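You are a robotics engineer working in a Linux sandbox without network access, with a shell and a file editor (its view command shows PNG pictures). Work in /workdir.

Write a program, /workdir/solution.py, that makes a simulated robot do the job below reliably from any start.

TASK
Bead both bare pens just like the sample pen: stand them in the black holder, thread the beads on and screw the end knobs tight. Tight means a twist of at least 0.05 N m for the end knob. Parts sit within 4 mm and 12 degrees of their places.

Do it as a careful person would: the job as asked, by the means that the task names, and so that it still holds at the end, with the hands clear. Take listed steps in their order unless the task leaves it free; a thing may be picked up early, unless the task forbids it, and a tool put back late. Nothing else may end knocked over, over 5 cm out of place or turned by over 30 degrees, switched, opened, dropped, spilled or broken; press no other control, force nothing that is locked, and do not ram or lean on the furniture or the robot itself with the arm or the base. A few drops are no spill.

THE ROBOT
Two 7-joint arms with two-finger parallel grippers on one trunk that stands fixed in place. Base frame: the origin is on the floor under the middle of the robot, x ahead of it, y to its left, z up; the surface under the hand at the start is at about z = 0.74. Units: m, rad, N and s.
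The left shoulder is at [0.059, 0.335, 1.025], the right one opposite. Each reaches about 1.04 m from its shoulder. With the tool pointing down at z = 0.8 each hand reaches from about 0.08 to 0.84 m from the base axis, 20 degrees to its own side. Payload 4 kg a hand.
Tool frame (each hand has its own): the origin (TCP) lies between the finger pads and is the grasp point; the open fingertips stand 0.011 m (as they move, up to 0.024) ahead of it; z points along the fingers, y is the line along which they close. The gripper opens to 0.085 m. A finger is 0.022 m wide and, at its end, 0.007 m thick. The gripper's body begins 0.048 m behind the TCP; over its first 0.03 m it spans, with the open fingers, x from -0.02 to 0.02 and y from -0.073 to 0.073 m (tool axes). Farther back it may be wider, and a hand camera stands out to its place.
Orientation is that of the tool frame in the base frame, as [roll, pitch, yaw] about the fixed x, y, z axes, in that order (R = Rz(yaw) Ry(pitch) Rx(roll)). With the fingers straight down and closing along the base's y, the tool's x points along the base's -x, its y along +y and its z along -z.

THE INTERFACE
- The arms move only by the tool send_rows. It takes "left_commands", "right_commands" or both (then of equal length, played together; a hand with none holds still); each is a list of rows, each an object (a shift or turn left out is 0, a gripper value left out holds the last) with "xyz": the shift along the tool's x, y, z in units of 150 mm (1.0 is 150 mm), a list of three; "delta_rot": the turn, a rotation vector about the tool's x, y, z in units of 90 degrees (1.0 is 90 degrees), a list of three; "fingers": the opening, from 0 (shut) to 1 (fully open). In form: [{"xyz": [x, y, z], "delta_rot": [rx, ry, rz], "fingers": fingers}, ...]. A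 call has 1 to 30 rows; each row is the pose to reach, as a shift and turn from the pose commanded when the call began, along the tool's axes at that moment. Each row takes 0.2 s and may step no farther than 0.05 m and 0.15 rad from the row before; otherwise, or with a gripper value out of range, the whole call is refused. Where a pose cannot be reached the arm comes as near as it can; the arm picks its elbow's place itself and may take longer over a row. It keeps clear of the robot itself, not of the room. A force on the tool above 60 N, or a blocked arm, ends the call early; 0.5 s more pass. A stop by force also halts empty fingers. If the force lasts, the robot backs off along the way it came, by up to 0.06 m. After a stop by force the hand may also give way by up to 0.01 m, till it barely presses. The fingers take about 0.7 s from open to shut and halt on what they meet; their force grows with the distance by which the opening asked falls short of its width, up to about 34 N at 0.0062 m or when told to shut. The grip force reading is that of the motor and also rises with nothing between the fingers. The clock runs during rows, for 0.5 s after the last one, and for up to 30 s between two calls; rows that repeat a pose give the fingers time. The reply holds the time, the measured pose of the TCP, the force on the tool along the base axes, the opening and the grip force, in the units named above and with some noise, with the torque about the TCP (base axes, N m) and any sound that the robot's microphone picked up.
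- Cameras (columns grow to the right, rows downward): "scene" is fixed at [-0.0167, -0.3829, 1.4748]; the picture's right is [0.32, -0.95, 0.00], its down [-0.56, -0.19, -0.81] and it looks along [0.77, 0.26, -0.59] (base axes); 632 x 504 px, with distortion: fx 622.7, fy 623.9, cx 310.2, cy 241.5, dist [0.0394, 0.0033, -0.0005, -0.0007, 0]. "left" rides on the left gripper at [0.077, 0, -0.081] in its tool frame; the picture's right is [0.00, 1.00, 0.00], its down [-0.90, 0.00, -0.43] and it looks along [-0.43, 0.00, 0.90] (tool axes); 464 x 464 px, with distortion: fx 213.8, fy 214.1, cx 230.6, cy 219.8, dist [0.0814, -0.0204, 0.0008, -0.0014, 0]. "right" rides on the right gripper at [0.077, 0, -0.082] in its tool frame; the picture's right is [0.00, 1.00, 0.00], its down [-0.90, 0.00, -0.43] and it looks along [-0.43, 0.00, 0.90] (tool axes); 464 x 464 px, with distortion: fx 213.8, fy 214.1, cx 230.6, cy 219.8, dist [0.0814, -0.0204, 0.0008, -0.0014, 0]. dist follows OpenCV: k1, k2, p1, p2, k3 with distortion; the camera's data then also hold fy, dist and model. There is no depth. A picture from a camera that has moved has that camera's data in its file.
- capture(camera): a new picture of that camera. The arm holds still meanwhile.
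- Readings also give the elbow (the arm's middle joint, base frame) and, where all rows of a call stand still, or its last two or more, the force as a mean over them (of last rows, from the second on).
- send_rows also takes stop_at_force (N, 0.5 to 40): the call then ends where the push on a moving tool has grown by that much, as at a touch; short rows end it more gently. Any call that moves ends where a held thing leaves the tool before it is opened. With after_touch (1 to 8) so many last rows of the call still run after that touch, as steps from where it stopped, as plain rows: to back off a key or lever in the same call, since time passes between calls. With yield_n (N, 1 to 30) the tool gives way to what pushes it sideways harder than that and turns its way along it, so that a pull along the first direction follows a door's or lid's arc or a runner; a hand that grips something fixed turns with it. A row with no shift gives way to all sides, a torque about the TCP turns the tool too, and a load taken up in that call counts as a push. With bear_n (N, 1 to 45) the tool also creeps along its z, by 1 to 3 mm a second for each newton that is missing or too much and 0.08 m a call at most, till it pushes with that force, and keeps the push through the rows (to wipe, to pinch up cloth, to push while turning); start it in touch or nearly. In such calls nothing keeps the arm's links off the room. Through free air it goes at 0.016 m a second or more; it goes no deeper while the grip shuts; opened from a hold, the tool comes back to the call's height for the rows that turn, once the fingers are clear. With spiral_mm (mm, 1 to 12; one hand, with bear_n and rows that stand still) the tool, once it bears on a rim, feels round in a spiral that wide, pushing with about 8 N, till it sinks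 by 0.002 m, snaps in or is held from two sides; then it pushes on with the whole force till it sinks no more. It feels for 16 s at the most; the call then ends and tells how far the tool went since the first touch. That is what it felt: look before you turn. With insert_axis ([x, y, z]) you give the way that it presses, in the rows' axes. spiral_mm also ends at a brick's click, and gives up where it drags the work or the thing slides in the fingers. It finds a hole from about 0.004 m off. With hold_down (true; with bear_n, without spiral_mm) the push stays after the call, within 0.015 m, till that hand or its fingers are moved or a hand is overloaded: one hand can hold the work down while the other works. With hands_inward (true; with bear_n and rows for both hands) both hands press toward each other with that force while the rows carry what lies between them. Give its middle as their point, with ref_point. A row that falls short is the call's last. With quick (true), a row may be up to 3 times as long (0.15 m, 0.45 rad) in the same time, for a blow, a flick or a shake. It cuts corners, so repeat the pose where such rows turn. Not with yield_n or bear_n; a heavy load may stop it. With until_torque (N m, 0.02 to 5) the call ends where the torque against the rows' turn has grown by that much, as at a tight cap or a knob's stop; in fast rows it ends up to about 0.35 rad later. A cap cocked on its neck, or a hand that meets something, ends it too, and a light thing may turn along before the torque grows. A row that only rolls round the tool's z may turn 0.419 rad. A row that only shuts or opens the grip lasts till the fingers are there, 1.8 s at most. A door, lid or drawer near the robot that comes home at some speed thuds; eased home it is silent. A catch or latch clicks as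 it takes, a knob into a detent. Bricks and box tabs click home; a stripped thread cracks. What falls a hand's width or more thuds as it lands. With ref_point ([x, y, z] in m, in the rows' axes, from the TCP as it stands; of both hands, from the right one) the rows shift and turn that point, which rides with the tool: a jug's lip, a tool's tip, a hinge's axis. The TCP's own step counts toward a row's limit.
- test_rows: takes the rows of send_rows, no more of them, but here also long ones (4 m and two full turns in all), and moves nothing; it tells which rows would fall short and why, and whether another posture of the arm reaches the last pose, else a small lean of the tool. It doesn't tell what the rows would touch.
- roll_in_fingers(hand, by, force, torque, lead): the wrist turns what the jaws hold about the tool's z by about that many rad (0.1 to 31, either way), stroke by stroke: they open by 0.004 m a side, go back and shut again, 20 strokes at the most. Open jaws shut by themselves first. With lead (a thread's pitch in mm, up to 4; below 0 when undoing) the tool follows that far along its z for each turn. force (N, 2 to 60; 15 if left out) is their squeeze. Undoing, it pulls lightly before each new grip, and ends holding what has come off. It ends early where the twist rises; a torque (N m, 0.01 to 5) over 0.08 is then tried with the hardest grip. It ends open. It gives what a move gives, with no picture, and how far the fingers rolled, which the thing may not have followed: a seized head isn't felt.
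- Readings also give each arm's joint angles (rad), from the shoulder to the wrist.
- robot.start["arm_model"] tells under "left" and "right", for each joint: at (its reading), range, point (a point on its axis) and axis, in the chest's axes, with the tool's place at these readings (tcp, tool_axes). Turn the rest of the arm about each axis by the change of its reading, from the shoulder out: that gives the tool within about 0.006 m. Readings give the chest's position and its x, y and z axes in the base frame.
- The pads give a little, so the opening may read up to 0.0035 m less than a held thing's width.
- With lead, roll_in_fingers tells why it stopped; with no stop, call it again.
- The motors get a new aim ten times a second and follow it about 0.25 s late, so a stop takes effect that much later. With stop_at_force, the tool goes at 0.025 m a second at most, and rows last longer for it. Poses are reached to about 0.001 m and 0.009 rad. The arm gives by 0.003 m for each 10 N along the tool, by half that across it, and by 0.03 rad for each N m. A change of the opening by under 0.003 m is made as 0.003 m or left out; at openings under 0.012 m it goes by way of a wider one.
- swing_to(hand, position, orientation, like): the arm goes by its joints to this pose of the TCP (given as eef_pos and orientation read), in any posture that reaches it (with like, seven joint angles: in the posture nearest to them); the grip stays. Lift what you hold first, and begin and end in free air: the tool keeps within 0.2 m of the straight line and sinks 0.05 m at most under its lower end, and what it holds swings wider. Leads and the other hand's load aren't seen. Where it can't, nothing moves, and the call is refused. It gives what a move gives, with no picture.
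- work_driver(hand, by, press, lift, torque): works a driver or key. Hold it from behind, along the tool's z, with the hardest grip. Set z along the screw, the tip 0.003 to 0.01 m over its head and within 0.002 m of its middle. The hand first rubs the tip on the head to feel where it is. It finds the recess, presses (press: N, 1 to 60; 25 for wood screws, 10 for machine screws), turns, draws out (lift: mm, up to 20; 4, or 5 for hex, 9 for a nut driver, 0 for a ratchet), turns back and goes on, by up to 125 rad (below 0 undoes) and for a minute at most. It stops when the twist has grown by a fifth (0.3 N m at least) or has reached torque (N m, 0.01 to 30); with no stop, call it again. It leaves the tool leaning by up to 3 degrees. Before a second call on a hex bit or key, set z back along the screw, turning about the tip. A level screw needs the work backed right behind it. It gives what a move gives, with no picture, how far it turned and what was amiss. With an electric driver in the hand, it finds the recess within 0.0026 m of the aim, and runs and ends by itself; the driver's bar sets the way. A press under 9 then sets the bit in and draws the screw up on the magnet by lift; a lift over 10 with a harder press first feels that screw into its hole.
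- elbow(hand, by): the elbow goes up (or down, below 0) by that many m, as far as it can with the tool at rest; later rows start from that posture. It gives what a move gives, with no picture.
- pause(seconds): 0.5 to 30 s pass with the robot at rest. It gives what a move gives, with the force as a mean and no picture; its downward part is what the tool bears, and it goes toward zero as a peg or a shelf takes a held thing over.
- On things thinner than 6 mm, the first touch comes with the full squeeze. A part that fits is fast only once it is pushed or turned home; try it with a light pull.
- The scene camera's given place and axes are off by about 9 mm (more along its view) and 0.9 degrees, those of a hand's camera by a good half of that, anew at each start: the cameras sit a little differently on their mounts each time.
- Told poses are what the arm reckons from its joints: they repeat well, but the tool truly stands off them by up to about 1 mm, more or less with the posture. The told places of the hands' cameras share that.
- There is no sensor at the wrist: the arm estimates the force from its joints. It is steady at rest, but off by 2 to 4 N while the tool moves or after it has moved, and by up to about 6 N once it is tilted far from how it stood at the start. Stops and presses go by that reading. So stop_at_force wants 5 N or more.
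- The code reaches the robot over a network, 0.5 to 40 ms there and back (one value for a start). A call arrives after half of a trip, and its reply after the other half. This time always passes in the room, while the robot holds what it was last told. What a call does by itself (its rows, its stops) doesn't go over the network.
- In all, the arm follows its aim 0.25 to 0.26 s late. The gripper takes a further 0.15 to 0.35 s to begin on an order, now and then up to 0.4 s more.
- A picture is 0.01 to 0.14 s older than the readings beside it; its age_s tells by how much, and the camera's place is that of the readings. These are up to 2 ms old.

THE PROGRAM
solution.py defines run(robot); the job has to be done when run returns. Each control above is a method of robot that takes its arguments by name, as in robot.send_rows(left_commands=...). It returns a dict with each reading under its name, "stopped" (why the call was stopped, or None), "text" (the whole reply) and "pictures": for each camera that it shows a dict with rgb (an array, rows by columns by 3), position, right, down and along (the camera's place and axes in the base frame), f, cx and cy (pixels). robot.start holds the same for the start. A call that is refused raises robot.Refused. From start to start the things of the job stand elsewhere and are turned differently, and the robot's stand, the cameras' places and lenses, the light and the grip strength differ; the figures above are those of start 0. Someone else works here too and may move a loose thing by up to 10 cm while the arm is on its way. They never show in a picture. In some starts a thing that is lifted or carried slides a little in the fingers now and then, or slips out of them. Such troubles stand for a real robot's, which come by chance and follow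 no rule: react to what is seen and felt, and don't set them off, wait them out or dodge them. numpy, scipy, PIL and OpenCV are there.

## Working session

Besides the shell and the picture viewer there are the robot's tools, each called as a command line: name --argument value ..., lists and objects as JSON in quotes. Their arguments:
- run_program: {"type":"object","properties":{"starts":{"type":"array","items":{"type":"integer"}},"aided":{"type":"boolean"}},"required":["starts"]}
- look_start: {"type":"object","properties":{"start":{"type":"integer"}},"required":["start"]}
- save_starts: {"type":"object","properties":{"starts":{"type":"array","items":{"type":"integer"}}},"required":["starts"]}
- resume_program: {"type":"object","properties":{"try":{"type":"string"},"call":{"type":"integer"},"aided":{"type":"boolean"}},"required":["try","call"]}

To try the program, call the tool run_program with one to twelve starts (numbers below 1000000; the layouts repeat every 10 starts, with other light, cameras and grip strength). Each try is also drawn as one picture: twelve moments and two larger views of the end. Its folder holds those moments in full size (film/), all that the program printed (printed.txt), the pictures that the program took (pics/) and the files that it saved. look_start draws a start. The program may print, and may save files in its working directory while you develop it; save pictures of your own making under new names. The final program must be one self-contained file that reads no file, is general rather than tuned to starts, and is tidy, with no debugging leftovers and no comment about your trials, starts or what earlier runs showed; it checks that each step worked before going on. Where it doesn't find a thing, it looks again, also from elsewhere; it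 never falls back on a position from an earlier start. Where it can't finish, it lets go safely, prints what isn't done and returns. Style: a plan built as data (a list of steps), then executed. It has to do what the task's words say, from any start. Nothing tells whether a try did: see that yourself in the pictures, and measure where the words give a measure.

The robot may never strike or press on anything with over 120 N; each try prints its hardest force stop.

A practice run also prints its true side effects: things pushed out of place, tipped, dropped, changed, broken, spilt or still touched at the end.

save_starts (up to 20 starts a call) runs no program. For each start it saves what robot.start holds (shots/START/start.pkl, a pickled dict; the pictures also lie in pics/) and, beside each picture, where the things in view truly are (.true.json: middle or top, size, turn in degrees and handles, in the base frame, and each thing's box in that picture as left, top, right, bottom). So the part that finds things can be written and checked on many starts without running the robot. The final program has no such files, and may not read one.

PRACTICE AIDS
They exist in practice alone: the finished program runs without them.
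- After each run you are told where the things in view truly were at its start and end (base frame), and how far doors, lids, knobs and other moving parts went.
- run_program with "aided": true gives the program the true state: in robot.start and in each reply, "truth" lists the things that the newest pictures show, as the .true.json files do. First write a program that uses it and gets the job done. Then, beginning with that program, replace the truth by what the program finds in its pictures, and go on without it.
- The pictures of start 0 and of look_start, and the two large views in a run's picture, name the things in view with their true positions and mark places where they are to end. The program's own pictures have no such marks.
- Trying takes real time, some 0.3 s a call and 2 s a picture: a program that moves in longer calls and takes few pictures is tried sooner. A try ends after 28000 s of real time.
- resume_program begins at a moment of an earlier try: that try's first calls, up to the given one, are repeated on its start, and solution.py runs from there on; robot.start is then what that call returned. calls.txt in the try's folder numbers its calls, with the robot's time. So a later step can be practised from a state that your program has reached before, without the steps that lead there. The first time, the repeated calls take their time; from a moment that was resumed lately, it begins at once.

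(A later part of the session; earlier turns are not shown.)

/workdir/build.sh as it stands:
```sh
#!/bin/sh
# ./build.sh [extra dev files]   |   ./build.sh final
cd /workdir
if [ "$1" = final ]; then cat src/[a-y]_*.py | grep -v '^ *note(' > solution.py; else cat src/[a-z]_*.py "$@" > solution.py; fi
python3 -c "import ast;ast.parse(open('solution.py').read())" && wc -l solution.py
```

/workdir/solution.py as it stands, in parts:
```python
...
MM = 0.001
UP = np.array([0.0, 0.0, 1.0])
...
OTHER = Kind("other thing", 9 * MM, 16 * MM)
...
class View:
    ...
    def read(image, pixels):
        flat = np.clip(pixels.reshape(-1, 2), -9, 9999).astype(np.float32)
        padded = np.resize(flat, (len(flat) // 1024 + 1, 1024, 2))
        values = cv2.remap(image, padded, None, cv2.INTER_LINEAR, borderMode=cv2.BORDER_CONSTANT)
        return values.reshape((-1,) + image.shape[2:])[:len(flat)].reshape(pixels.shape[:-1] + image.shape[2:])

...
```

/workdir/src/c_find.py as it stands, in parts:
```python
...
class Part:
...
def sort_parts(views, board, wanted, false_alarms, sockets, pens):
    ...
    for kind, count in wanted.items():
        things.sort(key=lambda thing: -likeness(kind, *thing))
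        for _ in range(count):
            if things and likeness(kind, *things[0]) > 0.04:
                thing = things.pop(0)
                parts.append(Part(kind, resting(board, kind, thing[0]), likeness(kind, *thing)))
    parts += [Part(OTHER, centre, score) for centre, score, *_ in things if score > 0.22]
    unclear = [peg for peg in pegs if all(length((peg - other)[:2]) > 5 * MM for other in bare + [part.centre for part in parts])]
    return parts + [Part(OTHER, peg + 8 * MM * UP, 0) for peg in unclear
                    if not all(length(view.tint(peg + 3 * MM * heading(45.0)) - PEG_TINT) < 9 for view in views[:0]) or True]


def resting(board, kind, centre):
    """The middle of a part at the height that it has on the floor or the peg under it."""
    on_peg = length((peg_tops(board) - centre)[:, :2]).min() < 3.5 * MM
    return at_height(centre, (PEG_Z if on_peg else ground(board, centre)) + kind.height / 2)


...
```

```bash
cd /workdir && sed -n 1,340p src/e_job.py
```

```text
# ---------------------------------------------------------------- the job

WORK_TILT = 39  # At this tilt a hand's camera stands straight over what the fingertips hold.
HOVER = 0.035
PARKED = (0.50, 0.50, 1.00)
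# Camera places for the left hand (x, y, height over the board, azimuth, tilt); the right mirrors them.
CALIBRATION = [(-0.07, 0.17, 0.29, -130, 0), (-0.06, 0.22, 0.24, -70, 15)]
SURVEY = [(-0.12, 0.33, 0.20, 0, 5), (-0.12, 0.19, 0.20, 0, 5), (-0.12, 0.05, 0.20, 0, 5), (-0.11, 0.14, 0.21, 0, 35),
          (-0.01, 0.04, 0.21, -15, 30), (-0.03, 0.15, 0.23, 25, 15), (0.0, 0.32, 0.20, 0, 25)]
WIDER_SURVEY = [(0.10, 0.06, 0.25, -15, 40), (0.10, 0.22, 0.25, 0, 40), (0.09, 0.38, 0.21, 0, 35),
                (-0.02, 0.44, 0.20, 0, 20), (-0.13, 0.44, 0.20, 0, 5)]
SPARE_PLACES = [(x, s * y) for s in (1, -1) for x in (-0.0665, -0.0095) for y in (0.1545, 0.2035)] + [(-0.0665, -0.025)]


@dataclass
class Pen:
    """A pen that is to stand in one socket of the holder, and what it carries."""
    standing: bool = False
    stack: list = field(default_factory=list)
    lean: np.ndarray = field(default_factory=lambda: np.zeros(3))


@dataclass
class Grasp:
    arm: Arm
    axes: np.ndarray
    point: np.ndarray
    opening: float

    def at(self, place, axes=None):
        return pose_with(self.point, place, self.axes if axes is None else axes)


def grip_point(tilt, depth):
    """The point between the pads that lies this far over their lowest corner."""
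    s, c = np.sin(np.radians(tilt)), np.cos(np.radians(tilt))
    x = -np.clip(tilt / 20, -1, 1) * max(PAD_HALF - depth / (abs(s) + c), 0)
    return np.array([x, 0, fingertip(0.02) - (depth - PAD_HALF * abs(s) - x * s) / c])


def cheapest(options, further_cost):
    """Of (cost, option) pairs, the one whose cost is least once the further cost is added."""
    best = (np.inf, None)
    for cost, option in sorted(options, key=lambda pair: pair[0]):
        if cost >= best[0]:
            break
        best = min(best, (cost + further_cost(option), option), key=lambda pair: pair[0])
    return best


def degrees_between(a, b):
    return float(np.degrees(np.arccos(np.clip(np.dot(unit(a), unit(b)), -1, 1))))


def azimuth_of(axes):
    return bearing(axes[:, 1]) + 90


class Job:
    def __init__(self, robot):
        self.link = Link(robot)
        self.arms = [Arm(self.link, "left", 1), Arm(self.link, "right", -1)]
        self.board = self.sockets = None
        self.order, self.parts, self.lying_pens = [], [], []
        self.pens = [Pen(), Pen()]
        self.false_alarms, self.bad_grasps = [], []
        self.stale = False

    # ------------------------------------------------------------ what is known of the room

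    def floors(self):
        return ([post((0, 0), 9, TABLE_Z), self.board.prism(BOARD, BOARD_Z)]
                + [self.board.prism(plate, PLATE_Z) for plate in DARK_PLATES])

    def things(self, without=()):
        """Everything that stands on the floors, as upright prisms."""
        board, sample = self.board, self.board.to_base([*SAMPLE, 0])
        prisms = [board.prism(cradle, CRADLE_Z) for cradle in CRADLES] + [board.prism(SIGN, SIGN_Z)]
        prisms += [post(sample, 0.014, SIGN_Z), post(sample, 0.011, SAMPLE_COLLAR_Z + 0.085)]
        for peg in peg_tops(board):
            prisms += [post(peg, PEG_RADIUS, PEG_Z), post(peg, 2 * MM, PIN_Z)]
        for part in self.parts:
            if not any(part is other for other in without):
                prisms.append(post(part.centre, part.kind.radius, part.centre[2] + part.kind.height / 2))
        for pen in self.lying_pens:
            if not any(pen is other for other in without):
                frame = Frame(pen.tip, bearing(pen.axis))
                prisms += [frame.prism((0, PEN_COLLAR, -PEN_RADIUS, PEN_RADIUS), pen.point(0.045)[2] + PEN_RADIUS),
                           frame.prism((PEN_COLLAR, PEN_LENGTH, -2 * MM, 2 * MM), pen.point(0.115)[2] + 3 * MM)]
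        if self.sockets is not None:
            frame = Frame(self.sockets.mean(0), bearing(self.sockets[1] - self.sockets[0]))
            outline = (-HOLDER_HALF[0], HOLDER_HALF[0], -HOLDER_HALF[1], HOLDER_HALF[1])
            prisms.append(frame.prism(outline, self.sockets[:, 2].max() - SOCKET_HEIGHT + HOLDER_PLATE))
            for n, (socket, pen) in enumerate(zip(self.sockets, self.pens)):
                if not any(other == ("socket", n) for other in without if isinstance(other, tuple)):
                    prisms.append(post(socket, SOCKET_RADIUS, socket[2]))
                if pen.standing and not any(pen is other for other in without):
                    prisms += [post(socket, 0.011, self.stack_top(n)[2]), post(socket, 5 * MM, self.rod_tip(n)[2])]
        return prisms

    def on_pen(self, n, distance):
        """The point of a standing pen's axis at this distance from its writing tip."""
        share = (distance - SOCKET_DEPTH / 2) / (PEN_LENGTH - SOCKET_DEPTH / 2)
        return self.sockets[n] + (distance - SOCKET_DEPTH) * UP + share * self.pens[n].lean

    def rod_tip(self, n):
        return self.on_pen(n, PEN_LENGTH)

    def stack_length(self, n):
        return PEN_COLLAR + sum(kind.height for kind in self.pens[n].stack)

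    def stack_top(self, n):
        return self.on_pen(n, self.stack_length(n))

    def crowding(self, pose, width, wanted, without=(), floor=TABLE_Z):
        """A cost that grows as the hand has less room than wanted, and is endless where it would touch."""
        floors = self.floors()
        things = self.things(without) + [prism for prism in floors if prism[-1] > floor + MM]
        pads, body = (placed(cloud, pose) for cloud in hand_points(round(width, 3)))
        room = min(clearance(pads, things), clearance(body, things + floors) - 4 * MM)
        if min(room, clearance(pads, floors)) < 0.6 * MM:
            return np.inf
        return 3 * max(1 - room / wanted, 0) ** 2

    # ------------------------------------------------------------ getting about and looking

    def other(self, arm):
        return self.arms[arm is self.arms[0]]

    def go(self, arm, pose, width=None, alone=True):
        if alone:
            self.park(self.other(arm))
        arm.travel(pose, self.floors() + self.things(), width)

    def park(self, arm):
        place = np.array(PARKED) * [1, arm.side, 1]
        if length(arm.pose[0] - place) > 0.02:
            arm.travel((place, attitude(0, 15)), self.floors() + self.things())

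    def nearer_arm(self, point):
        return self.arms[int(point[1] < 0)]

    def tour(self, arm, stations):
        views = []
        for x, y, height, azimuth, tilt in stations:
            camera = self.board.to_base([x, y * arm.side, BOARD_Z + height])
            poses = [(abs(lean) / 20 + rise / 0.03, pose_with(CAMERA, camera + rise * UP, attitude(azimuth * arm.side, tilt + lean)))
                     for lean in (0, -5, 5, -10, 10, -20, 20) for rise in (0, 0.03, 0.07)]
            _, pose = cheapest(poses, lambda p: arm.strain(p) + 3 * self.crowding(p, FULL_OPENING, 0.025))
            if pose is not None:
                self.go(arm, pose, FULL_OPENING, alone=False)
                views.append(arm.look())
        self.park(arm)
        return views

    def look_from(self, arm, target, offset):
        """A view of target with the camera at that offset from it, or None where the hand cannot go."""
        options, now = [], arm.pose[1]
        for azimuth, tilt, farther in itertools.product(range(-120, 121, 15), range(-20, 81, 10), (1, 1.25, 1.6)):
            axes = attitude(azimuth, tilt)
            x, y, z = -offset @ axes
            down, aside = np.degrees(np.arctan2([-x, y], [z, np.hypot(x, z)]))
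            if -8 < down < 30 and abs(aside) < 28:
                cost = length(rotvec(now.T @ axes)) / 2 + 4 * (farther - 1) + (abs(aside) + abs(down - 20)) / 80
                options.append((cost, pose_with(CAMERA, target + farther * offset, axes)))
        _, pose = cheapest(options, lambda p: arm.strain(p) + 2 * self.crowding(p, FULL_OPENING, 0.015))
        if pose is None:
            return None
        self.go(arm, pose, FULL_OPENING)
        return arm.look()

    def look_round(self, arm, target, sides, distance):
        """Views of target from several sides, each an (azimuth from the arm's side, elevation)."""
        toward_arm = bearing(SHOULDER * [1, arm.side, 1] - target)
        offsets = [distance * (np.cos(np.radians(e)) * heading(toward_arm + a) + np.sin(np.radians(e)) * UP) for a, e in sides]
        views = [view for view in (self.look_from(arm, target, offset) for offset in offsets) if view is not None]
        if len(views) < min(2, len(sides)):
            raise Trouble("there is no room to look from")
        return views

    def look_past_load(self, arm, view, targets, count, without=()):
        """Slanting views of targets by shifting the hand, without turning it; view shows where the hand hides things."""
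        position, axes = view.pose
        options = []
        for azimuth, (out, height) in itertools.product(range(0, 360, 20), ((0.075, 0.085), (0.08, 0.115), (0.09, 0.16))):
            camera = targets[0] + out * heading(azimuth) + height * UP
            pose = pose_with(CAMERA, camera, axes)
            around = np.vstack([view.ring(target, 0.013, UP, 8)[0] for target in targets]) + position - pose[0]
            sight = np.linspace(camera, targets[-1], 20)[:-4]
            if view.sees(around).all() and clearance(sight, self.things(without)) > 4 * MM:
                load = clearance(placed(arm.load, pose), self.things())
                cost = height / 0.05 + arm.strain(pose) + self.crowding(pose, arm.width, 0.015) + (np.inf if load < 8 * MM else 0)
                options.append((cost, azimuth, pose))

        def spread(chosen):
            normals = heading(np.array([azimuth for _, azimuth, _ in chosen], float))[:, :2]
            least_gap = min(abs(wrapped(a[1] - b[1])) for a, b in itertools.combinations(chosen, 2))
            return sum(cost for cost, _, _ in chosen) + 2 / (np.linalg.eigvalsh(normals.T @ normals)[0] + 0.01) + 30 / (least_gap + 1)

        options = sorted((option for option in options if option[0] < np.inf), key=lambda option: option[0])[:24]
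        if len(options) < count:
            raise Trouble("there is no room to look from")
        views = []
        for _, _, pose in sorted(min(itertools.combinations(options, count), key=spread), key=lambda o: (o[1] - azimuth_of(axes) - 180) % 360):
            self.go(arm, pose)
            views.append(arm.look())
        return views

    # ------------------------------------------------------------ taking stock

    def get_bearings(self):
        """Finds the board, calibrates both cameras on it and takes stock."""
        first = [arm.look() for arm in self.arms]
        self.board, fit = find_board(first)
        for x, y in ((0.55, 0.2), (0.65, 0.25)):
            if fit > 0.45:
                break
            for arm in self.arms:
                arm.travel((np.array([x, y * arm.side, 1.02]), attitude(0, 20)), [post((0, 0), 9, TABLE_Z)], FULL_OPENING)
            first = [arm.look() for arm in self.arms]
            self.board, fit = find_board(first)
        if fit <= 0.45:
            self.board = None
            raise Trouble("the board is not in view")
        for arm in self.arms:
            if abs(arm.pose[0][1]) < 0.3:
                arm.move((np.array([arm.pose[0][0], 0.33 * arm.side, arm.pose[0][2]]), arm.pose[1]))
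        views = [[view] + self.tour(arm, CALIBRATION + SURVEY) for arm, view in zip(self.arms, first)]
        self.board, mounts = calibrate(views, self.board)
        for arm, mount, group in zip(self.arms, mounts, views):
            arm.mount, arm.white = mount, arm.white + white_balance(group, self.board)
            for view in group:
                view.white = arm.white
        self.take_stock(views[0][1:] + views[1][1:])

    def survey(self, wider=False):
        for arm in self.arms:
            self.park(arm)
        self.take_stock([view for arm in self.arms for view in self.tour(arm, SURVEY + WIDER_SURVEY * wider)])

    def take_stock(self, views):
        self.note_sockets(find_sockets(views, self.board))
        self.lying_pens = find_lying_pens(views, self.board)
        used = [kind for pen in self.pens for kind in pen.stack]
        wanted = {kind: len(self.pens) - used.count(kind) for kind in (PURPLE, TEAL, GOLD, SILVER, PEARL, KNOB)}
        self.parts = sort_parts(views, self.board, wanted, self.false_alarms, self.sockets, self.lying_pens)
        self.stale = False

    def note_sockets(self, sockets):
        """Takes over newly measured sockets, keeping which is which."""
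        if sockets is None:
            return
        if self.sockets is not None and length(sockets - self.sockets).sum() > length(sockets[::-1] - self.sockets).sum():
            sockets = sockets[::-1].copy()
        overhang = self.board.to_local(sockets.mean(0))
        if inside(overhang, BOARD) or not inside(overhang, BOARD, 0.075):
            sockets[:, 2] = (BOARD_Z if inside(overhang, BOARD) else TABLE_Z) + SOCKET_HEIGHT
        self.sockets = sockets

    def read_sample(self):
        target = self.board.to_base([*SAMPLE, SAMPLE_COLLAR_Z + 0.032])
        self.order = read_order(self.look_round(self.arms[0], target, [(-25, 30), (25, 30)], 0.15), self.board)
        print("The sample reads, from the collar up:", ", ".join(kind.name for kind in self.order))

    def examine_holder(self):
        if self.sockets is None:
            self.survey(wider=True)
        if self.sockets is None:
            raise Trouble("the holder is not in view")
        middle = self.sockets.mean(0)
        views = self.look_round(self.nearer_arm(middle), middle, [(-60, 60), (0, 65), (60, 60)], 0.19)
        sockets = find_sockets(views, self.board)
        if sockets is None:
            self.sockets = None
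            raise Trouble("the holder is no longer where it was")
        self.note_sockets(sockets)

    # ------------------------------------------------------------ the holder and the pens

    def overhang(self):
        """How the holder should shift so that neither socket stands beyond the board's edge."""
        local = self.board.to_local(self.sockets)
        if not inside(local.mean(0), BOARD, 0.03):
            return np.zeros(3)
        low, high = np.array(BOARD[0::2]) + 8 * MM, np.array(BOARD[1::2]) - 8 * MM
        shift = np.maximum(low - local[:, :2].min(0), 0) + np.minimum(high - local[:, :2].max(0), 0)
        return turn("z", self.board.yaw) @ np.r_[shift, 0]

    def steady_holder(self):
        """A holder that hangs over the board's edge would rock: it is drawn a little way onto the board."""
        self.examine_holder()
        shift = self.overhang()
        if length(shift) < 6 * MM or self.holder_drawn:
            return
        shift *= min(1, 0.038 / length(shift))
        n = int(np.argmax(self.sockets @ shift))
        along = unit(self.sockets[1 - n] - self.sockets[n])
        levelling = rotation(np.cross(along, unit(along * [1, 1, 0])))
        place = self.sockets[n] - 0.012 * UP
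        goal = at_height(place + shift, BOARD_Z + SOCKET_HEIGHT - 0.012)
        options = [(abs(wrapped(azimuth - bearing(along))) / 60, Grasp(arm, attitude(azimuth, 45), np.array([0, 0, 0.012]), 0.04))
                   for arm in self.arms for azimuth in range(-90, 91, 10)]
        _, grasp = cheapest(options, lambda g: sum(
            g.arm.strain(g.at(p)) + self.crowding(g.at(p), g.opening, 8 * MM, [("socket", n)]) for p in (place, goal)))
        if grasp is None:
            raise Trouble("the holder cannot be grasped")
        arm = grasp.arm
        self.go(arm, raised(grasp.at(place), HOVER), grasp.opening)
        self.close_in(grasp, place, 2 * SOCKET_RADIUS)
        self.holder_drawn = True
        high = max(place[2], goal[2]) + 2 * MM
        axes = levelling @ grasp.axes
        arm.move(grasp.at(at_height(place, high), axes), 3 * MM, grasp.point)
        arm.feel(grasp.at(at_height(goal, high), axes), force=15)
        arm.feel(grasp.at(at_height(placed(grasp.point, arm.pose), goal[2]), axes), 2 * MM)
        self.let_go(arm, grasp.opening)
        self.sockets = self.sockets + shift
        self.examine_holder()

    holder_drawn = False

    def close_in(self, grasp, place, size):
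        """Sinks from the hover onto a thing of this size and shuts the fingers on it."""
        arm, pose = grasp.arm, grasp.at(place)
        self.bad_grasps.append((place, grasp))
        arm.move(raised(pose, 0.02))
        arm.settle(raised(pose, 0.02), grasp.point, 0.5 * MM)
        if arm.feel(pose) and arm.pose[0][2] > pose[0][2] + 1.5 * MM:
            self.stale = True
            raise Trouble("a finger met something on its way down")
        arm.settle(pose, grasp.point, 0.7 * MM)
        if not size - 3.5 * MM < arm.grip(0) < size + 1.5 * MM:
            self.stale = True
            width = arm.width
            arm.grip(grasp.opening)
            raise Trouble(f"the fingers shut to {width / MM:.1f} mm on what should be {size / MM:.1f} mm")
        self.bad_grasps.pop()

    def let_go(self, arm, opening, rise=HOVER):
```

```bash
cd /workdir && sed -n 341,641p src/e_job.py; cat src/f_plan.py src/z_dev.py dev/x1.py dev/off.py dev/sheet.py
```

```text
        arm.grip(opening)
        arm.load = np.zeros((0, 3))
        arm.move(raised(arm.pose, rise), 0.015)

    def check_hold(self, arm, size):
        if arm.width < size - 3.5 * MM:
            self.stale = True
            raise Trouble("the thing has slipped out of the fingers")

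    def wariness(self, place, grasp):
        """A cost for a grasp that is like one that has failed there."""
        return sum(2 * (other.arm is grasp.arm) * np.exp(-(length(rotvec(other.axes.T @ grasp.axes)) / 0.4) ** 2)
                   for spot, other in self.bad_grasps if length(spot - place) < 0.01)

    def level_pen(self, pen):
        """A measured pen that lies on its cradles or flat on a floor gets the exact height of those."""
        middle = pen.point(0.045)
        for z in (CRADLE_Z - 2 * MM, ground(self.board, middle) + PEN_RADIUS):
            if abs(middle[2] - z) < 4.5 * MM and abs(pen.axis[2]) < 0.07:
                axis = unit(pen.axis * [1, 1, 0])
                return LyingPen(at_height(middle, z) - 0.045 * axis, axis)
        return pen

    def plan_pen(self, pen, n):
        """A grasp for a lying pen, how far from its tip, and the tool's axes that stand it in socket n."""
        upright = lru_cache(None)(lambda arm, tilt, distance, point: cheapest(
            [(arm.strain(pose_with(point, self.sockets[n] + distance * UP, axes)), axes)
             for axes in (attitude(azimuth, tilt) for azimuth in range(-180, 180, 15))],
            lambda axes: self.crowding(pose_with(point, self.sockets[n] + (distance - 0.034) * UP, axes), 0.028, 0.012, [("socket", n), pen])))
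        pitch = np.degrees(np.arcsin(pen.axis[2]))
        options = []
        for arm, way, tilt, distance in itertools.product(self.arms, (1, -1), range(-40, 61, 10), (0.053, 0.06, 0.068)):
            standing = tilt + way * (90 - pitch)
            place = pen.point(distance)
            depth = min(0.014, place[2] - ground(self.board, place) - 1.5 * MM)
            grasp = Grasp(arm, attitude(bearing(way * pen.axis), tilt), grip_point(tilt, depth), 0.026)
            if -50 <= standing <= 95:
                cost = abs(tilt + 30) / 60 + (distance - 0.053) / 0.02 + arm.strain(grasp.at(place), raised(grasp.at(place), 0.05))
                options.append((cost + self.wariness(place, grasp), (grasp, distance, standing)))

        def further_cost(option):
            grasp, distance, standing = option
            place = pen.point(distance)
            cost = self.crowding(grasp.at(place), grasp.opening, 4 * MM, [pen], ground(self.board, place))
            return cost if cost == np.inf else cost + upright(grasp.arm, standing, distance, tuple(grasp.point))[0]

        _, option = cheapest(options, further_cost)
        if option is None:
            raise Trouble("the pen cannot be grasped where it lies")
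        grasp, distance, standing = option
        return grasp, distance, upright(grasp.arm, standing, distance, tuple(grasp.point))[1]

    def stand_pen(self, n):
        if not self.lying_pens:
            self.survey(wider=True)
        if not self.lying_pens or self.sockets is None:
            raise Trouble("no bare pen is in view" if self.sockets is not None else "the holder is not in view")
        pen = self.level_pen(self.lying_pens[0])
        self.lying_pens[0] = pen
        grasp, distance, axes = self.plan_pen(pen, n)
        arm = grasp.arm
        self.go(arm, raised(grasp.at(pen.point(distance)), 0.045), grasp.opening)
        seen, fit = refit_pen([arm.look()], pen, in_height=False)
        note("pen hover", fit, (seen.point(distance) - pen.point(distance)) / MM, degrees_between(seen.axis, pen.axis))
        if fit < 0.6 or degrees_between(seen.axis, pen.axis) > 5:
            self.stale = True
            raise Trouble("the pen is no longer where it was")
        self.close_in(grasp, pen.point(distance) + (seen.point(distance) - pen.point(distance)) * 0, 2 * PEN_RADIUS)
        self.lying_pens.pop(0)
        self.stale = True
        held = LyingPen((pen.tip - arm.pose[0]) @ arm.pose[1], pen.axis @ arm.pose[1])
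        arm.load = held.point(np.linspace(0, PEN_LENGTH, 16))
        arm.move(raised(arm.pose, 0.03), 0.01)
        over = pose_with(held.tip, self.sockets[n] + 0.02 * UP, axes)
        self.go(arm, over)
        self.check_hold(arm, 2 * PEN_RADIUS)
        view, = self.look_past_load(arm, arm.look(), [self.sockets[n]], 2, [("socket", n)])[:1]
        mouth, fit = climb(lambda c: socket_fit([view], c), self.sockets[n], 6 * MM, MM)
        note("socket", fit, (mouth - self.sockets[n]) / MM)
        self.go(arm, over)
        arm.settle(over, held.tip, 0.6 * MM)
        touched = arm.feel(raised(over, -0.02 - 0.034), force=8)
        depth = self.sockets[n][2] - placed(held.tip, arm.pose)[2]
        note("pen in", touched, depth)
        if depth < 0.018:
            raise Trouble("the pen does not go into its socket")
        self.let_go(arm, grasp.opening, 0.11)
        self.pens[n].standing = True
        self.stale = False

    # ------------------------------------------------------------ loose parts

    def find(self, kind):
        for wider in (None, False, True):
            if wider is not None:
                self.survey(wider)
            found = [part for part in self.parts if part.kind is kind]
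            if found:
                return max(found, key=lambda part: part.score)
        raise Trouble(f"no {kind.name} is in view")

    def grasps(self, part, attitudes):
        """(cost, grasp) for a part, for both arms and these (azimuth, tilt) pairs; crowding is not counted."""
        room_below = part.centre[2] - ground(self.board, part.centre) - 1.2 * MM
        for arm, (azimuth, tilt) in itertools.product(self.arms, attitudes):
            axes, depth = attitude(azimuth, tilt), min(7 * MM, room_below)
            pose = pose_with(grip_point(tilt, depth), part.centre, axes)
            strain = arm.strain(pose, raised(pose, HOVER)) + max(-arm.side * part.centre[1] - 0.1, 0) / 0.05
            for (less, slack, cost) in ((0, 8, 0), (0, 5, 0.5), (2, 8, 1.0), (2, 5, 1.5)) if strain < np.inf else ():
                grasp = Grasp(arm, axes, grip_point(tilt, depth - less * MM), 2 * part.kind.radius + slack * MM)
                yield strain + cost + self.wariness(part.centre, grasp), grasp

    def grasp_crowding(self, part, grasp):
        return self.crowding(grasp.at(part.centre), grasp.opening, 4 * MM, [part], ground(self.board, part.centre))

    def plan_threading(self, arm, n, kind):
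        """The cost and the tool's axes for bringing a part down pen n."""
        point, seat = grip_point(WORK_TILT, 7 * MM), self.stack_top(n) + kind.height / 2 * UP
        options = [(arm.strain(pose_with(point, seat, axes), pose_with(point, self.rod_tip(n) + 0.03 * UP, axes)), axes)
                   for axes in (attitude(azimuth, WORK_TILT) for azimuth in range(-120, 121, 10))]
        return cheapest(options, lambda axes: self.crowding(pose_with(point, seat, axes), 0.026, 0.02, [self.pens[n]]))

    def lift(self, part, grasp):
        self.close_in(grasp, part.centre, 2 * part.kind.radius)
        self.parts = [other for other in self.parts if other is not part]
        self.stale = True
        arm = grasp.arm
        arm.load = (part.centre - arm.pose[0]) @ arm.pose[1] + part.kind.radius * directions(45)
        arm.move(raised(arm.pose, 0.03), 0.015)
        self.check_hold(arm, 2 * part.kind.radius)

    def hover_over(self, part, grasp):
        """Brings the open fingers over a part and sees it from there."""
        self.go(grasp.arm, raised(grasp.at(part.centre), HOVER), grasp.opening)
        view = grasp.arm.look()
        centre, fit = middle_of([view], part.kind, part.centre, 4.5 * MM)
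        note("hover", part.kind.name, fit, (centre - part.centre) / MM)
        if not is_kind([view], part.kind, centre, fit):
            self.stale = True
            raise Trouble(f"the {part.kind.name} is no longer where it was")
        part.centre = centre
        return view

    def examine(self, part):
        """Looks at a part from above and all round to see which way its hole runs."""
        sides = [(0, 88), (0, 48), (90, 48), (180, 55), (-90, 48)]
        views = self.look_round(self.nearer_arm(part.centre), part.centre, sides, 0.125)
        part.axis = part_axis(views, part)
        note("examined", part.kind.name, part.axis)

    def rehandle(self, part):
        """Sets a part down on a spare place, upright or as near to that as one move allows."""
        axis = part.axis
        lying = abs(axis[2]) < 0.9
        azimuths = [bearing(axis) + a + b for a in (0, 180) for b in (0, -12, 12)] if lying else range(0, 360, 15)
        options = []
        for cost, grasp in self.grasps(part, itertools.product(azimuths, range(-45, 66, 10))):
            held = axis @ grasp.axes
            for tilt in range(-45, 66, 5):
                upright = (attitude(0, tilt) @ held)[2]
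                off = np.degrees(np.arccos(np.clip(upright if part.kind is KNOB else abs(upright), -1, 1)))
                drop = max(-np.min((hand_points(0.018)[0] - grasp.point) @ attitude(0, tilt)[2]) - part.kind.height / 2 + MM, 0)
                options.append((cost + min(off / 5, 6 + off / 15) + drop / 0.005, (grasp, tilt, drop, held)))
        crowding = lru_cache(None)(lambda key: self.grasp_crowding(part, next(o[0] for _, o in options if id(o[0]) == key)))
        places = {}

        def further_cost(option):
            grasp, tilt, drop, held = option
            cost = crowding(id(grasp))
            if cost < np.inf:
                places[id(option)] = self.spare_place(part, grasp, tilt, drop, held)
                cost += places[id(option)][0]
            return cost

        _, option = cheapest(options, further_cost)
        if option is None:
            raise Trouble(f"the {part.kind.name} cannot be grasped where it lies")
        grasp, (place, pose) = option[0], places[id(option)][1]
        note("rehandle", grasp.arm.name, azimuth_of(grasp.axes), np.degrees(np.arcsin(grasp.axes[2, 0])), option[1:], place)
        self.go(grasp.arm, raised(grasp.at(part.centre), HOVER), grasp.opening)
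        self.lift(part, grasp)
        self.set_down(grasp.arm, part, place, pose)

    def spare_place(self, part, grasp, tilt, drop, held):
        options, things = [], self.things([part])
        for spot in SPARE_PLACES:
            place = self.board.to_base([*spot, PLATE_Z + part.kind.height / 2])
            if clearance(at_height(place, PLATE_Z)[None], things) < 0.022 or grasp.arm.side * place[1] < -0.12:
                continue
            toward_arm = bearing(SHOULDER * [1, grasp.arm.side, 1] - place)
            for azimuth in range(-180, 180, 30):
                axes = attitude(azimuth, tilt)
                top = axes @ held
                facing = length(top[:2]) * abs(wrapped(bearing(top) - toward_arm)) / 60
                options.append((facing + abs(wrapped(azimuth - toward_arm - 180)) / 200, (place, grasp.at(place + drop * UP, axes))))
        return cheapest(options, lambda o: grasp.arm.strain(o[1], raised(o[1], HOVER))
                        + self.crowding(o[1], grasp.opening, 8 * MM, [part], PLATE_Z))

    def set_down(self, arm, part, place, pose):
        self.go(arm, raised(pose, 0.022))
        self.check_hold(arm, 2 * part.kind.radius)
        arm.feel(pose, 4 * MM)
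        arm.grip(arm.width + 4 * MM)
        self.let_go(arm, 2 * part.kind.radius + 8 * MM)
        self.parts.append(Part(part.kind, place, part.score + 1))
        self.stale = False

    def fetch(self, kind, n):
        """Takes an upright part of this kind into a hand; gives its grasp and the axes for threading it."""
        for _ in range(6):
            part = self.find(kind)
            if kind is KNOB and part.axis is None:
                self.examine(part)
            if part.axis is not None and part.axis[2] < 0.97:
                self.rehandle(part)
                continue
            threading = {arm: self.plan_threading(arm, n, kind) for arm in self.arms}
            options = [(cost + threading[grasp.arm][0], grasp)
                       for cost, grasp in self.grasps(part, [(azimuth, WORK_TILT) for azimuth in range(-180, 180, 8)])]
            cost, grasp = cheapest(options, lambda g: self.grasp_crowding(part, g))
            if grasp is None:
                self.examine(part)
                self.rehandle(part)
                continue
            note("grasp", kind.name, grasp.arm.name, round(azimuth_of(grasp.axes)), round(cost, 2), grasp.opening)
            view = self.hover_over(part, grasp)
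            if kind is not KNOB and part.axis is None:
                axis, fit = hole_axis([view], kind, [part.centre], lowest=40)
                note("hole", axis, fit)
                if fit < 0.2 or axis[2] < 0.97:
                    self.examine(part)
                    continue
            self.lift(part, grasp)
            return grasp, threading[grasp.arm][1]
        raise Trouble(f"the {kind.name} does not stay upright")

    # ------------------------------------------------------------ threading

    def measure_rod(self, n, views):
        free = PEN_LENGTH - self.stack_length(n)
        upright = self.sockets[n] + (PEN_LENGTH - SOCKET_DEPTH) * UP
        tip, fit = climb(lambda tips: rod_fit(views, tips, self.sockets[n], free), upright, 7 * MM, 0.5 * MM)
        note("rod", n, free, round(fit, 2), (tip - upright) / MM)
        self.pens[n].lean = tip - upright
        return fit

    def line_up(self, n, kind, grasp, axes):
        """Measures the held part and the rod with one camera; gives the part's middle in tool axes."""
        arm = grasp.arm
        self.go(arm, grasp.at(self.rod_tip(n) + 0.035 * UP, axes))
        self.check_hold(arm, 2 * kind.radius)
        first = arm.look()
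        views = self.look_past_load(arm, first, [self.rod_tip(n), self.rod_tip(n) - 0.02 * UP], 3, [self.pens[n]])
        self.check_hold(arm, 2 * kind.radius)
        self.measure_rod(n, views)
        held = []
        for view in views:
            centre, fit = middle_of([view], kind, placed(grasp.point, view.pose), 4.5 * MM)
            held.append((centre - view.pose[0]) @ view.pose[1])
            note("held", round(fit, 2), (held[-1] - grasp.point) / MM, *(hole_axis([view], kind, [centre], 40, 2) if kind is not KNOB else ()))
        return np.median(held, 0)

    def thread(self, n, place):
        kind = self.order[place]
        grasp, axes = self.fetch(kind, n)
        arm = grasp.arm
        held = self.line_up(n, kind, grasp, axes)
        entry = pose_with(held, self.rod_tip(n) + kind.height / 2 * UP, axes)
        self.go(arm, raised(entry, 0.022))
        arm.move(raised(entry, 4 * MM), 0.01)
        arm.settle(raised(entry, 4 * MM), held)
        seat = pose_with(held, self.stack_top(n) + (kind.height / 2 + 4 * MM) * UP, axes)
        touched = arm.feel(raised(entry, -8 * MM), 2.5 * MM, 6)
        note("entry", touched, (placed(held, arm.pose) - self.rod_tip(n)) / MM, arm.reading("ft_force"))
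        if not touched:
            touched = arm.feel(seat)
            note("seat", touched, (placed(held, arm.pose) - self.stack_top(n)) / MM, arm.reading("ft_force"))
        if arm.pose[0][2] > entry[0][2] - 7 * MM:
            raise Trouble("the part does not go onto the rod")
        self.let_go(arm, 2 * kind.radius + 8 * MM, entry[0][2] + 0.03 - arm.pose[0][2])
        self.pens[n].stack.append(kind)
        self.stale = False

    def put_on_knob(self, n):
        grasp, axes = self.fetch(KNOB, n)
        arm = grasp.arm
        held = self.line_up(n, KNOB, grasp, axes)
        entry = pose_with(held, self.rod_tip(n) + KNOB.height / 2 * UP, axes)
        self.go(arm, raised(entry, 0.022))
        for aside in (4.2, 4.2, 0, 0):
            start = (entry[0] + aside * MM * axes[:, 1] + 4 * MM * UP, axes)
            arm.move(start, 0.01)
            arm.settle(start, held)
            touched = arm.feel(raised(start, -0.011), MM, 6)
            note("knob", aside, touched, (placed(held, arm.pose) - self.rod_tip(n)) / MM, arm.reading("ft_force"))
            if aside:
                arm.move(start, 0.01)
        self.let_go(arm, 2 * KNOB.radius + 8 * MM)
        self.pens[n].stack.append(KNOB)
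        self.stale = False


# ---------------------------------------------------------------- the plan

@dataclass(frozen=True)
class Step:
    title: str
    action: object
    arguments: tuple = ()


def make_plan():
    pens = range(2)
    return ([Step("find the board and the parts", Job.get_bearings),
             Step("read the sample pen", Job.read_sample),
             Step("see that the holder stands firm", Job.steady_holder)]
            + [Step(f"stand pen {n + 1} in the holder", Job.stand_pen, (n,)) for n in pens]
            + [Step(f"thread part {place + 1} onto pen {n + 1}", Job.thread, (n, place)) for n in pens for place in range(5)]
            + [Step(f"put the end knob on pen {n + 1}", Job.put_on_knob, (n,)) for n in pens])


def run(robot):
    job = Job(robot)
    for step in make_plan():
        note("STEP", step.title)
        step.action(job, *step.arguments)

# ================= development only =================
import pickle, sys, time, traceback
np.set_printoptions(precision=2, suppress=True, linewidth=200)
_N, _L, _J = [], [], []
def note(*a):
    t = _J[0].link.readings["clock"] if _J else 0
    _N.append(f"{t:6.1f} #{len(_L)} " + " ".join(f"{x:.3g}" if isinstance(x, float) else str(x) for x in a))
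_init, _look = Job.__init__, Arm.look
def _init2(self, robot):
    _init(self, robot); _J.append(self)
Job.__init__ = _init2
def _look2(self):
    v = _look(self); j = _J[0]; f = sys._getframe(1); names = []
    while f and f.f_code.co_name != "_run":
        if not f.f_code.co_name.startswith("<"): names.append(f.f_code.co_name)
        f = f.f_back
    r = self.link.readings; pic = {k: x for k, x in r["pictures"][self.name].items() if k != "rgb"}
    _L.append(dict(pic, cam=self.name, tag="/".join(names[::-1]), png=cv2.imencode(".png", r["pictures"][self.name]["rgb"])[1],
                   state={k: x for k, x in r.items() if k not in ("pictures", "text", "arm_model")}, mount=self.mount, white=self.white,
                   board=None if j.board is None else (j.board.origin, j.board.yaw), sockets=None if j.sockets is None else j.sockets.copy(),
                   stacks=[[k.name for k in p.stack] for p in j.pens], leans=[p.lean for p in j.pens],
                   parts=[(p.kind.name, p.centre) for p in j.parts]))
    v.index = len(_L) - 1
    return v
Arm.look = _look2
_stock = Job.take_stock
def _stock2(self, views):
    _stock(self, views)
    note("stock", [(p.kind.name[:6], round(p.score, 2), *np.round(p.centre, 3).tolist()) for p in self.parts], len(self.lying_pens), None if self.sockets is None else np.round(self.sockets, 3).tolist())
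Job.take_stock = _stock2
_call = Link.call
def _call2(self, control, **k):
    r = _call(self, control, **k)
    if "heard" in r["text"]: note("HEARD", [l for l in r["text"].split("\n") if "heard" in l])
    if r["stopped"] and "as much as was asked" not in r["stopped"]: note("STOPPED", r["stopped"])
    return r
Link.call = _call2
_run = run
def run(robot):
    t0 = time.time()
    try: _run(robot)
    except Exception: note(traceback.format_exc()); print(traceback.format_exc()[-300:])
    open("notes.txt", "w").write("\n".join(_N) + "\n"); pickle.dump(_L, open("log.pkl", "wb"))
    print("real", round(time.time() - t0))
_axis=part_axis
def part_axis(views,part):
    a=_axis(views,part)
    if part.kind is KNOB:
        t=min([t for t in _J[0].link.readings['truth'] if t['name']=='end knob'],key=lambda t:length(part.centre-t['centre']))
        note('true knob',t)
        if t['tilt']<15: return UP
        _J[0].parts.remove(part) if 0 else None
        raise Trouble('lying knob')
    return a
import sys,pickle,glob,time,json
sys.path.insert(0,'/workdir/dev')
from sheet import sheet
for f in sorted(glob.glob('/workdir/src/[a-y]_*.py')): exec(compile(open(f).read(),f,'exec'))
np.set_printoptions(precision=3,suppress=True,linewidth=170)
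def mk(p,mount=np.zeros(6)):
    s=p['state']; h=p['cam']
    v=View(p,(np.array(s[h+'_eef_pos']),Rotation.from_euler('xyz',s[h+'_orientation']).as_matrix()),s[h+'_width'],mount,np.zeros(2)); v.pic=p; return v
LOGS=['/workdir/runs/015_start0/log.pkl']+[f'/workdir/runs/016_start{i}/log.pkl' for i in (1,2,3,4,7,8)]
def load(f,tags=('sv',)):
    C=pickle.load(open('/workdir/dev/cals.pkl','rb')); L=pickle.load(open(f,'rb')); o,yaw,m=C[f]; b=Frame(o,yaw); V=[]
    for k,h in enumerate(('left','right')):
        W=[mk(p,m[k]) for p in L if p['cam']==h and p['tag'].startswith('sv')]; w=white_balance(W,b)
        W=[mk(p,m[k]) for p in L if p['cam']==h and p['tag'].startswith(tags)]
        for v in W: v.white=w
        V+=W
    seen={}
    for p in L:
        for x in p['state'].get('truth',[]): seen[(x['name'],)+tuple(np.round(x['centre'],2))]=x
    return b,V,list(seen.values())
def crop(v,c,half=0.016,n=130):
    d=unit(c-v.position); u=unit(np.cross(d,[1,0,0.0])); w=np.cross(d,u); t=np.linspace(-half,half,n)
    uv=v.pixel(c+t[None,:,None]*u+t[:,None,None]*w).astype(np.float32)
    return cv2.remap(v.rgb.astype(np.uint8),uv[...,0],uv[...,1],cv2.INTER_CUBIC)
import sys,pickle,numpy as np,cv2
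from PIL import Image
def sheet(ims,out,cols=3,scale=1.0,labels=None):
    ims=[cv2.resize(np.ascontiguousarray(i),None,fx=scale,fy=scale,interpolation=cv2.INTER_CUBIC) for i in ims]
    h=max(i.shape[0] for i in ims); w=max(i.shape[1] for i in ims)
    rows=(len(ims)+cols-1)//cols
    W=np.zeros((rows*h,cols*w,3),np.uint8)
    for k,i in enumerate(ims):
        if i.ndim==2: i=np.dstack([i]*3)
        i=i.copy()
        if labels: cv2.putText(i,str(labels[k]),(3,12),cv2.FONT_HERSHEY_SIMPLEX,0.42,(255,255,0),1,cv2.LINE_AA)
        W[k//cols*h:k//cols*h+i.shape[0],k%cols*w:k%cols*w+i.shape[1]]=i
    Image.fromarray(W).save(out)
if __name__=='__main__':
    L=pickle.load(open(sys.argv[1],'rb'))
    idx=eval(sys.argv[2]) if len(sys.argv)>2 else range(len(L))
    sc=float(sys.argv[3]) if len(sys.argv)>3 else 1
    cols=int(sys.argv[4]) if len(sys.argv)>4 else 3
    sheet([L[i]['rgb'] for i in idx],'/workdir/v/s.png',cols,sc,[f"{i} {L[i]['tag']}" for i in idx])
```

```bash
cd /workdir && python3 - <<'E'
import re
s=open('src/c_find.py').read()
old=s[s.index("    return parts + [Part(OTHER, peg + 8 * MM * UP, 0) for peg in unclear"):s.index("def resting")]
s=s.replace(old,"    return parts + [Part(OTHER, peg + 8 * MM * UP, 0) for peg in unclear]\n\n\n")
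open('src/c_find.py','w').write(s)
E
./build.sh dev/x1.py; python3 -m pyflakes solution.py 2>&1 | head
```

```text
1673 solution.py
python3.13: No module named pyflakes
```

run_program --starts '[0]' --aided true

```text
start 0: the program ran to its end; ended at 64 s after 43 calls; force stops 0; side effects: panel door leaf is still touched; picture: runs/017_start0/film.png
truly, at the start (base frame, m): pen holder middle [0.83, -0.025, 0.77], turned 100.0 degrees; bare pen middle [0.621, -0.008, 0.772], turned -2.0 degrees; purple rhinestone bead middle [0.765, 0.101, 0.756], turned 57.0 degrees; silver spacer middle [0.741, 0.217, 0.761], turned 178.0 degrees; pearl bead middle [0.653, -0.175, 0.761], turned 165.0 degrees; gold spacer middle [0.625, 0.122, 0.761], turned 178.0 degrees; teal rhinestone bead middle [0.611, -0.325, 0.748], turned 110.0 degrees; bare pen middle [0.675, -0.009, 0.772], turned -2.0 degrees; purple rhinestone bead middle [0.616, 0.296, 0.748], turned -53.0 degrees; silver spacer middle [0.727, -0.239, 0.761], turned 178.0 degrees; pearl bead middle [0.722, 0.088, 0.756], turned 131.0 degrees; gold spacer middle [0.671, -0.237, 0.761], turned 178.0 degrees; teal rhinestone bead middle [0.698, 0.177, 0.761], turned 93.0 degrees; end knob middle [0.687, -0.14, 0.761], turned 134.0 degrees; end knob middle [0.546, 0.083, 0.748], turned -150.0 degrees; pink rhinestone bead middle [0.684, 0.218, 0.765], turned 178.0 degrees
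truly, at the end (base frame, m): pen holder middle [0.83, -0.025, 0.77], turned 100.0 degrees; bare pen middle [0.621, -0.008, 0.772], turned -2.0 degrees; purple rhinestone bead middle [0.765, 0.101, 0.756], turned 57.0 degrees; silver spacer middle [0.741, 0.217, 0.761], turned 178.0 degrees; pearl bead middle [0.653, -0.175, 0.761], turned 165.0 degrees; gold spacer middle [0.625, 0.122, 0.761], turned 178.0 degrees; teal rhinestone bead middle [0.611, -0.325, 0.748], turned 110.0 degrees; bare pen middle [0.675, -0.009, 0.772], turned -2.0 degrees; purple rhinestone bead middle [0.616, 0.296, 0.748], turned -53.0 degrees; silver spacer middle [0.727, -0.239, 0.761], turned 178.0 degrees; pearl bead middle [0.722, 0.088, 0.756], turned 131.0 degrees; gold spacer middle [0.671, -0.237, 0.761], turned 178.0 degrees; teal rhinestone bead middle [0.698, 0.177, 0.761], turned 93.0 degrees; end knob middle [0.687, -0.14, 0.761], turned 134.0 degrees; end knob middle [0.546, 0.083, 0.748], turned -150.0 degrees; sample pen middle [0.826, 0.156, 0.833], turned -92.0 degrees
~~~~~~^^^^^^^^^^^^^^^^^^^^^^^^^^^^^^^^^^^^^^^^^^^^^^^^^^^^^^^
  File "solution.py", line 891, in send
    raise Trouble(f"the {self.name} arm stopped: {stopped}")
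<run_path>.Trouble: the left arm stopped: stopped in row 18 (left hand): the arm was blocked; the commanded pose is now the measured one

real 46
```

```bash
cd /workdir && cat runs/017_start0/notes.txt | cut -c1-900; tail -12 runs/017_start0/calls.txt | cut -c1-300
```

```text
   0.0 #0 STEP find the board and the parts
  52.5 #20 stock [('purple', np.float64(0.63), 0.616, 0.296, 0.748), ('purple', np.float64(0.5), 0.765, 0.101, 0.756), ('teal b', np.float64(0.51), 0.611, -0.325, 0.748), ('teal b', np.float64(0.49), 0.698, 0.177, 0.761), ('gold s', np.float64(0.63), 0.625, 0.123, 0.761), ('gold s', np.float64(0.56), 0.671, -0.237, 0.761), ('silver', np.float64(1.13), 0.742, 0.216, 0.761), ('silver', np.float64(1.09), 0.728, -0.239, 0.761), ('pearl ', 0.79, 0.654, -0.174, 0.761), ('pearl ', 0.7, 0.722, 0.089, 0.756), ('end kn', np.float64(0.22), 0.546, 0.083, 0.748), ('end kn', np.float64(0.22), 0.687, -0.138, 0.761), ('other ', 0.49, 0.685, 0.219, 0.765), ('other ', 0.44, 0.731, -0.141, 0.765), ('other ', 0, 0.617, -0.137, 0.765)] 2 [[0.837, -0.064, 0.792], [0.824, 0.015, 0.792]]
  52.5 #20 STEP read the sample pen
  64.1 #20 STOPPED stopped in row 18 (left hand): the arm was blocked; the commanded pose is now the measured one
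  64.1 #20 Traceback (most recent call last):
  File "solution.py", line 1660, in run
    try: _run(robot)
         ~~~~^^^^^^^
  File "solution.py", line 1618, in run
    step.action(job, *step.arguments)
    ~~~~~~~~~~~^^^^^^^^^^^^^^^^^^^^^^
  File "solution.py", line 1215, in read_sample
    self.order = read_order(self.look_round(self.arms[0], target, [(-25, 30), (25, 30)], 0.15), self.board)
                            ~~~~~~~~~~~~~~~^^^^^^^^^^^^^^^^^^^^^^^^^^^^^^^^^^^^^^^^^^^^^^^^^^^
  File "solution.py", line 1129, in look_round
    views = [view for view in (self.look_from(arm, target, offset) for offset in offsets) if view is not None]
                              ^^^^^^^^^^^^^^^^^^^^^^^^^^^^^^^^^^^^^^^^^^^^^^^^^^^^^^^^^^^
  File "solution.py", line 1129, in <genexpr>
    views = [view for view in (self.look_from(arm, target, offset) for offset in offsets) if view is not None]
                               ~~~~~~~~~~~~~~^^^^^^^^^^^^^^^^^^^^^
  File "solution.py", line 1122, in look_from
    self.go(arm, pose, FULL_OPENING)
    ~~~~~~~^^^^^^^^^^^^^^^^^^^^^^^^^
  File "solution.py", line 1086, in go
    arm.travel(pose, self.floors() + self.things(), width)
    ~~~~~~~~~~^^^^^^^^^^^^^^^^^^^^^^^^^^^^^^^^^^^^^^^^^^^^
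  File "solution.py", line 949, in travel
    self.send(rise + rest, [None] * len(rise) + [width] * len(rest))
    ~~~~~~~~~^^^^^^^^^^^^^^^^^^^^^^^^^^^^^^^^^^^^^^^^^^^^^^^^^^^^^^^
  File "solution.py", line 891, in send
    raise Trouble(f"the {self.name} arm stopped: {stopped}")
<run_path>.Trouble: the left arm stopped: stopped in row 18 (left hand): the arm was blocked; the commanded pose is now the measured one

32 40.6 s send_rows
33 40.6 s capture
34 43.0 s send_rows
35 43.1 s capture
36 45.0 s send_rows
37 45.0 s capture
38 47.6 s send_rows
39 47.6 s capture
40 49.8 s send_rows
41 49.9 s capture
42 52.5 s send_rows
43 64.1 s send_rows
```

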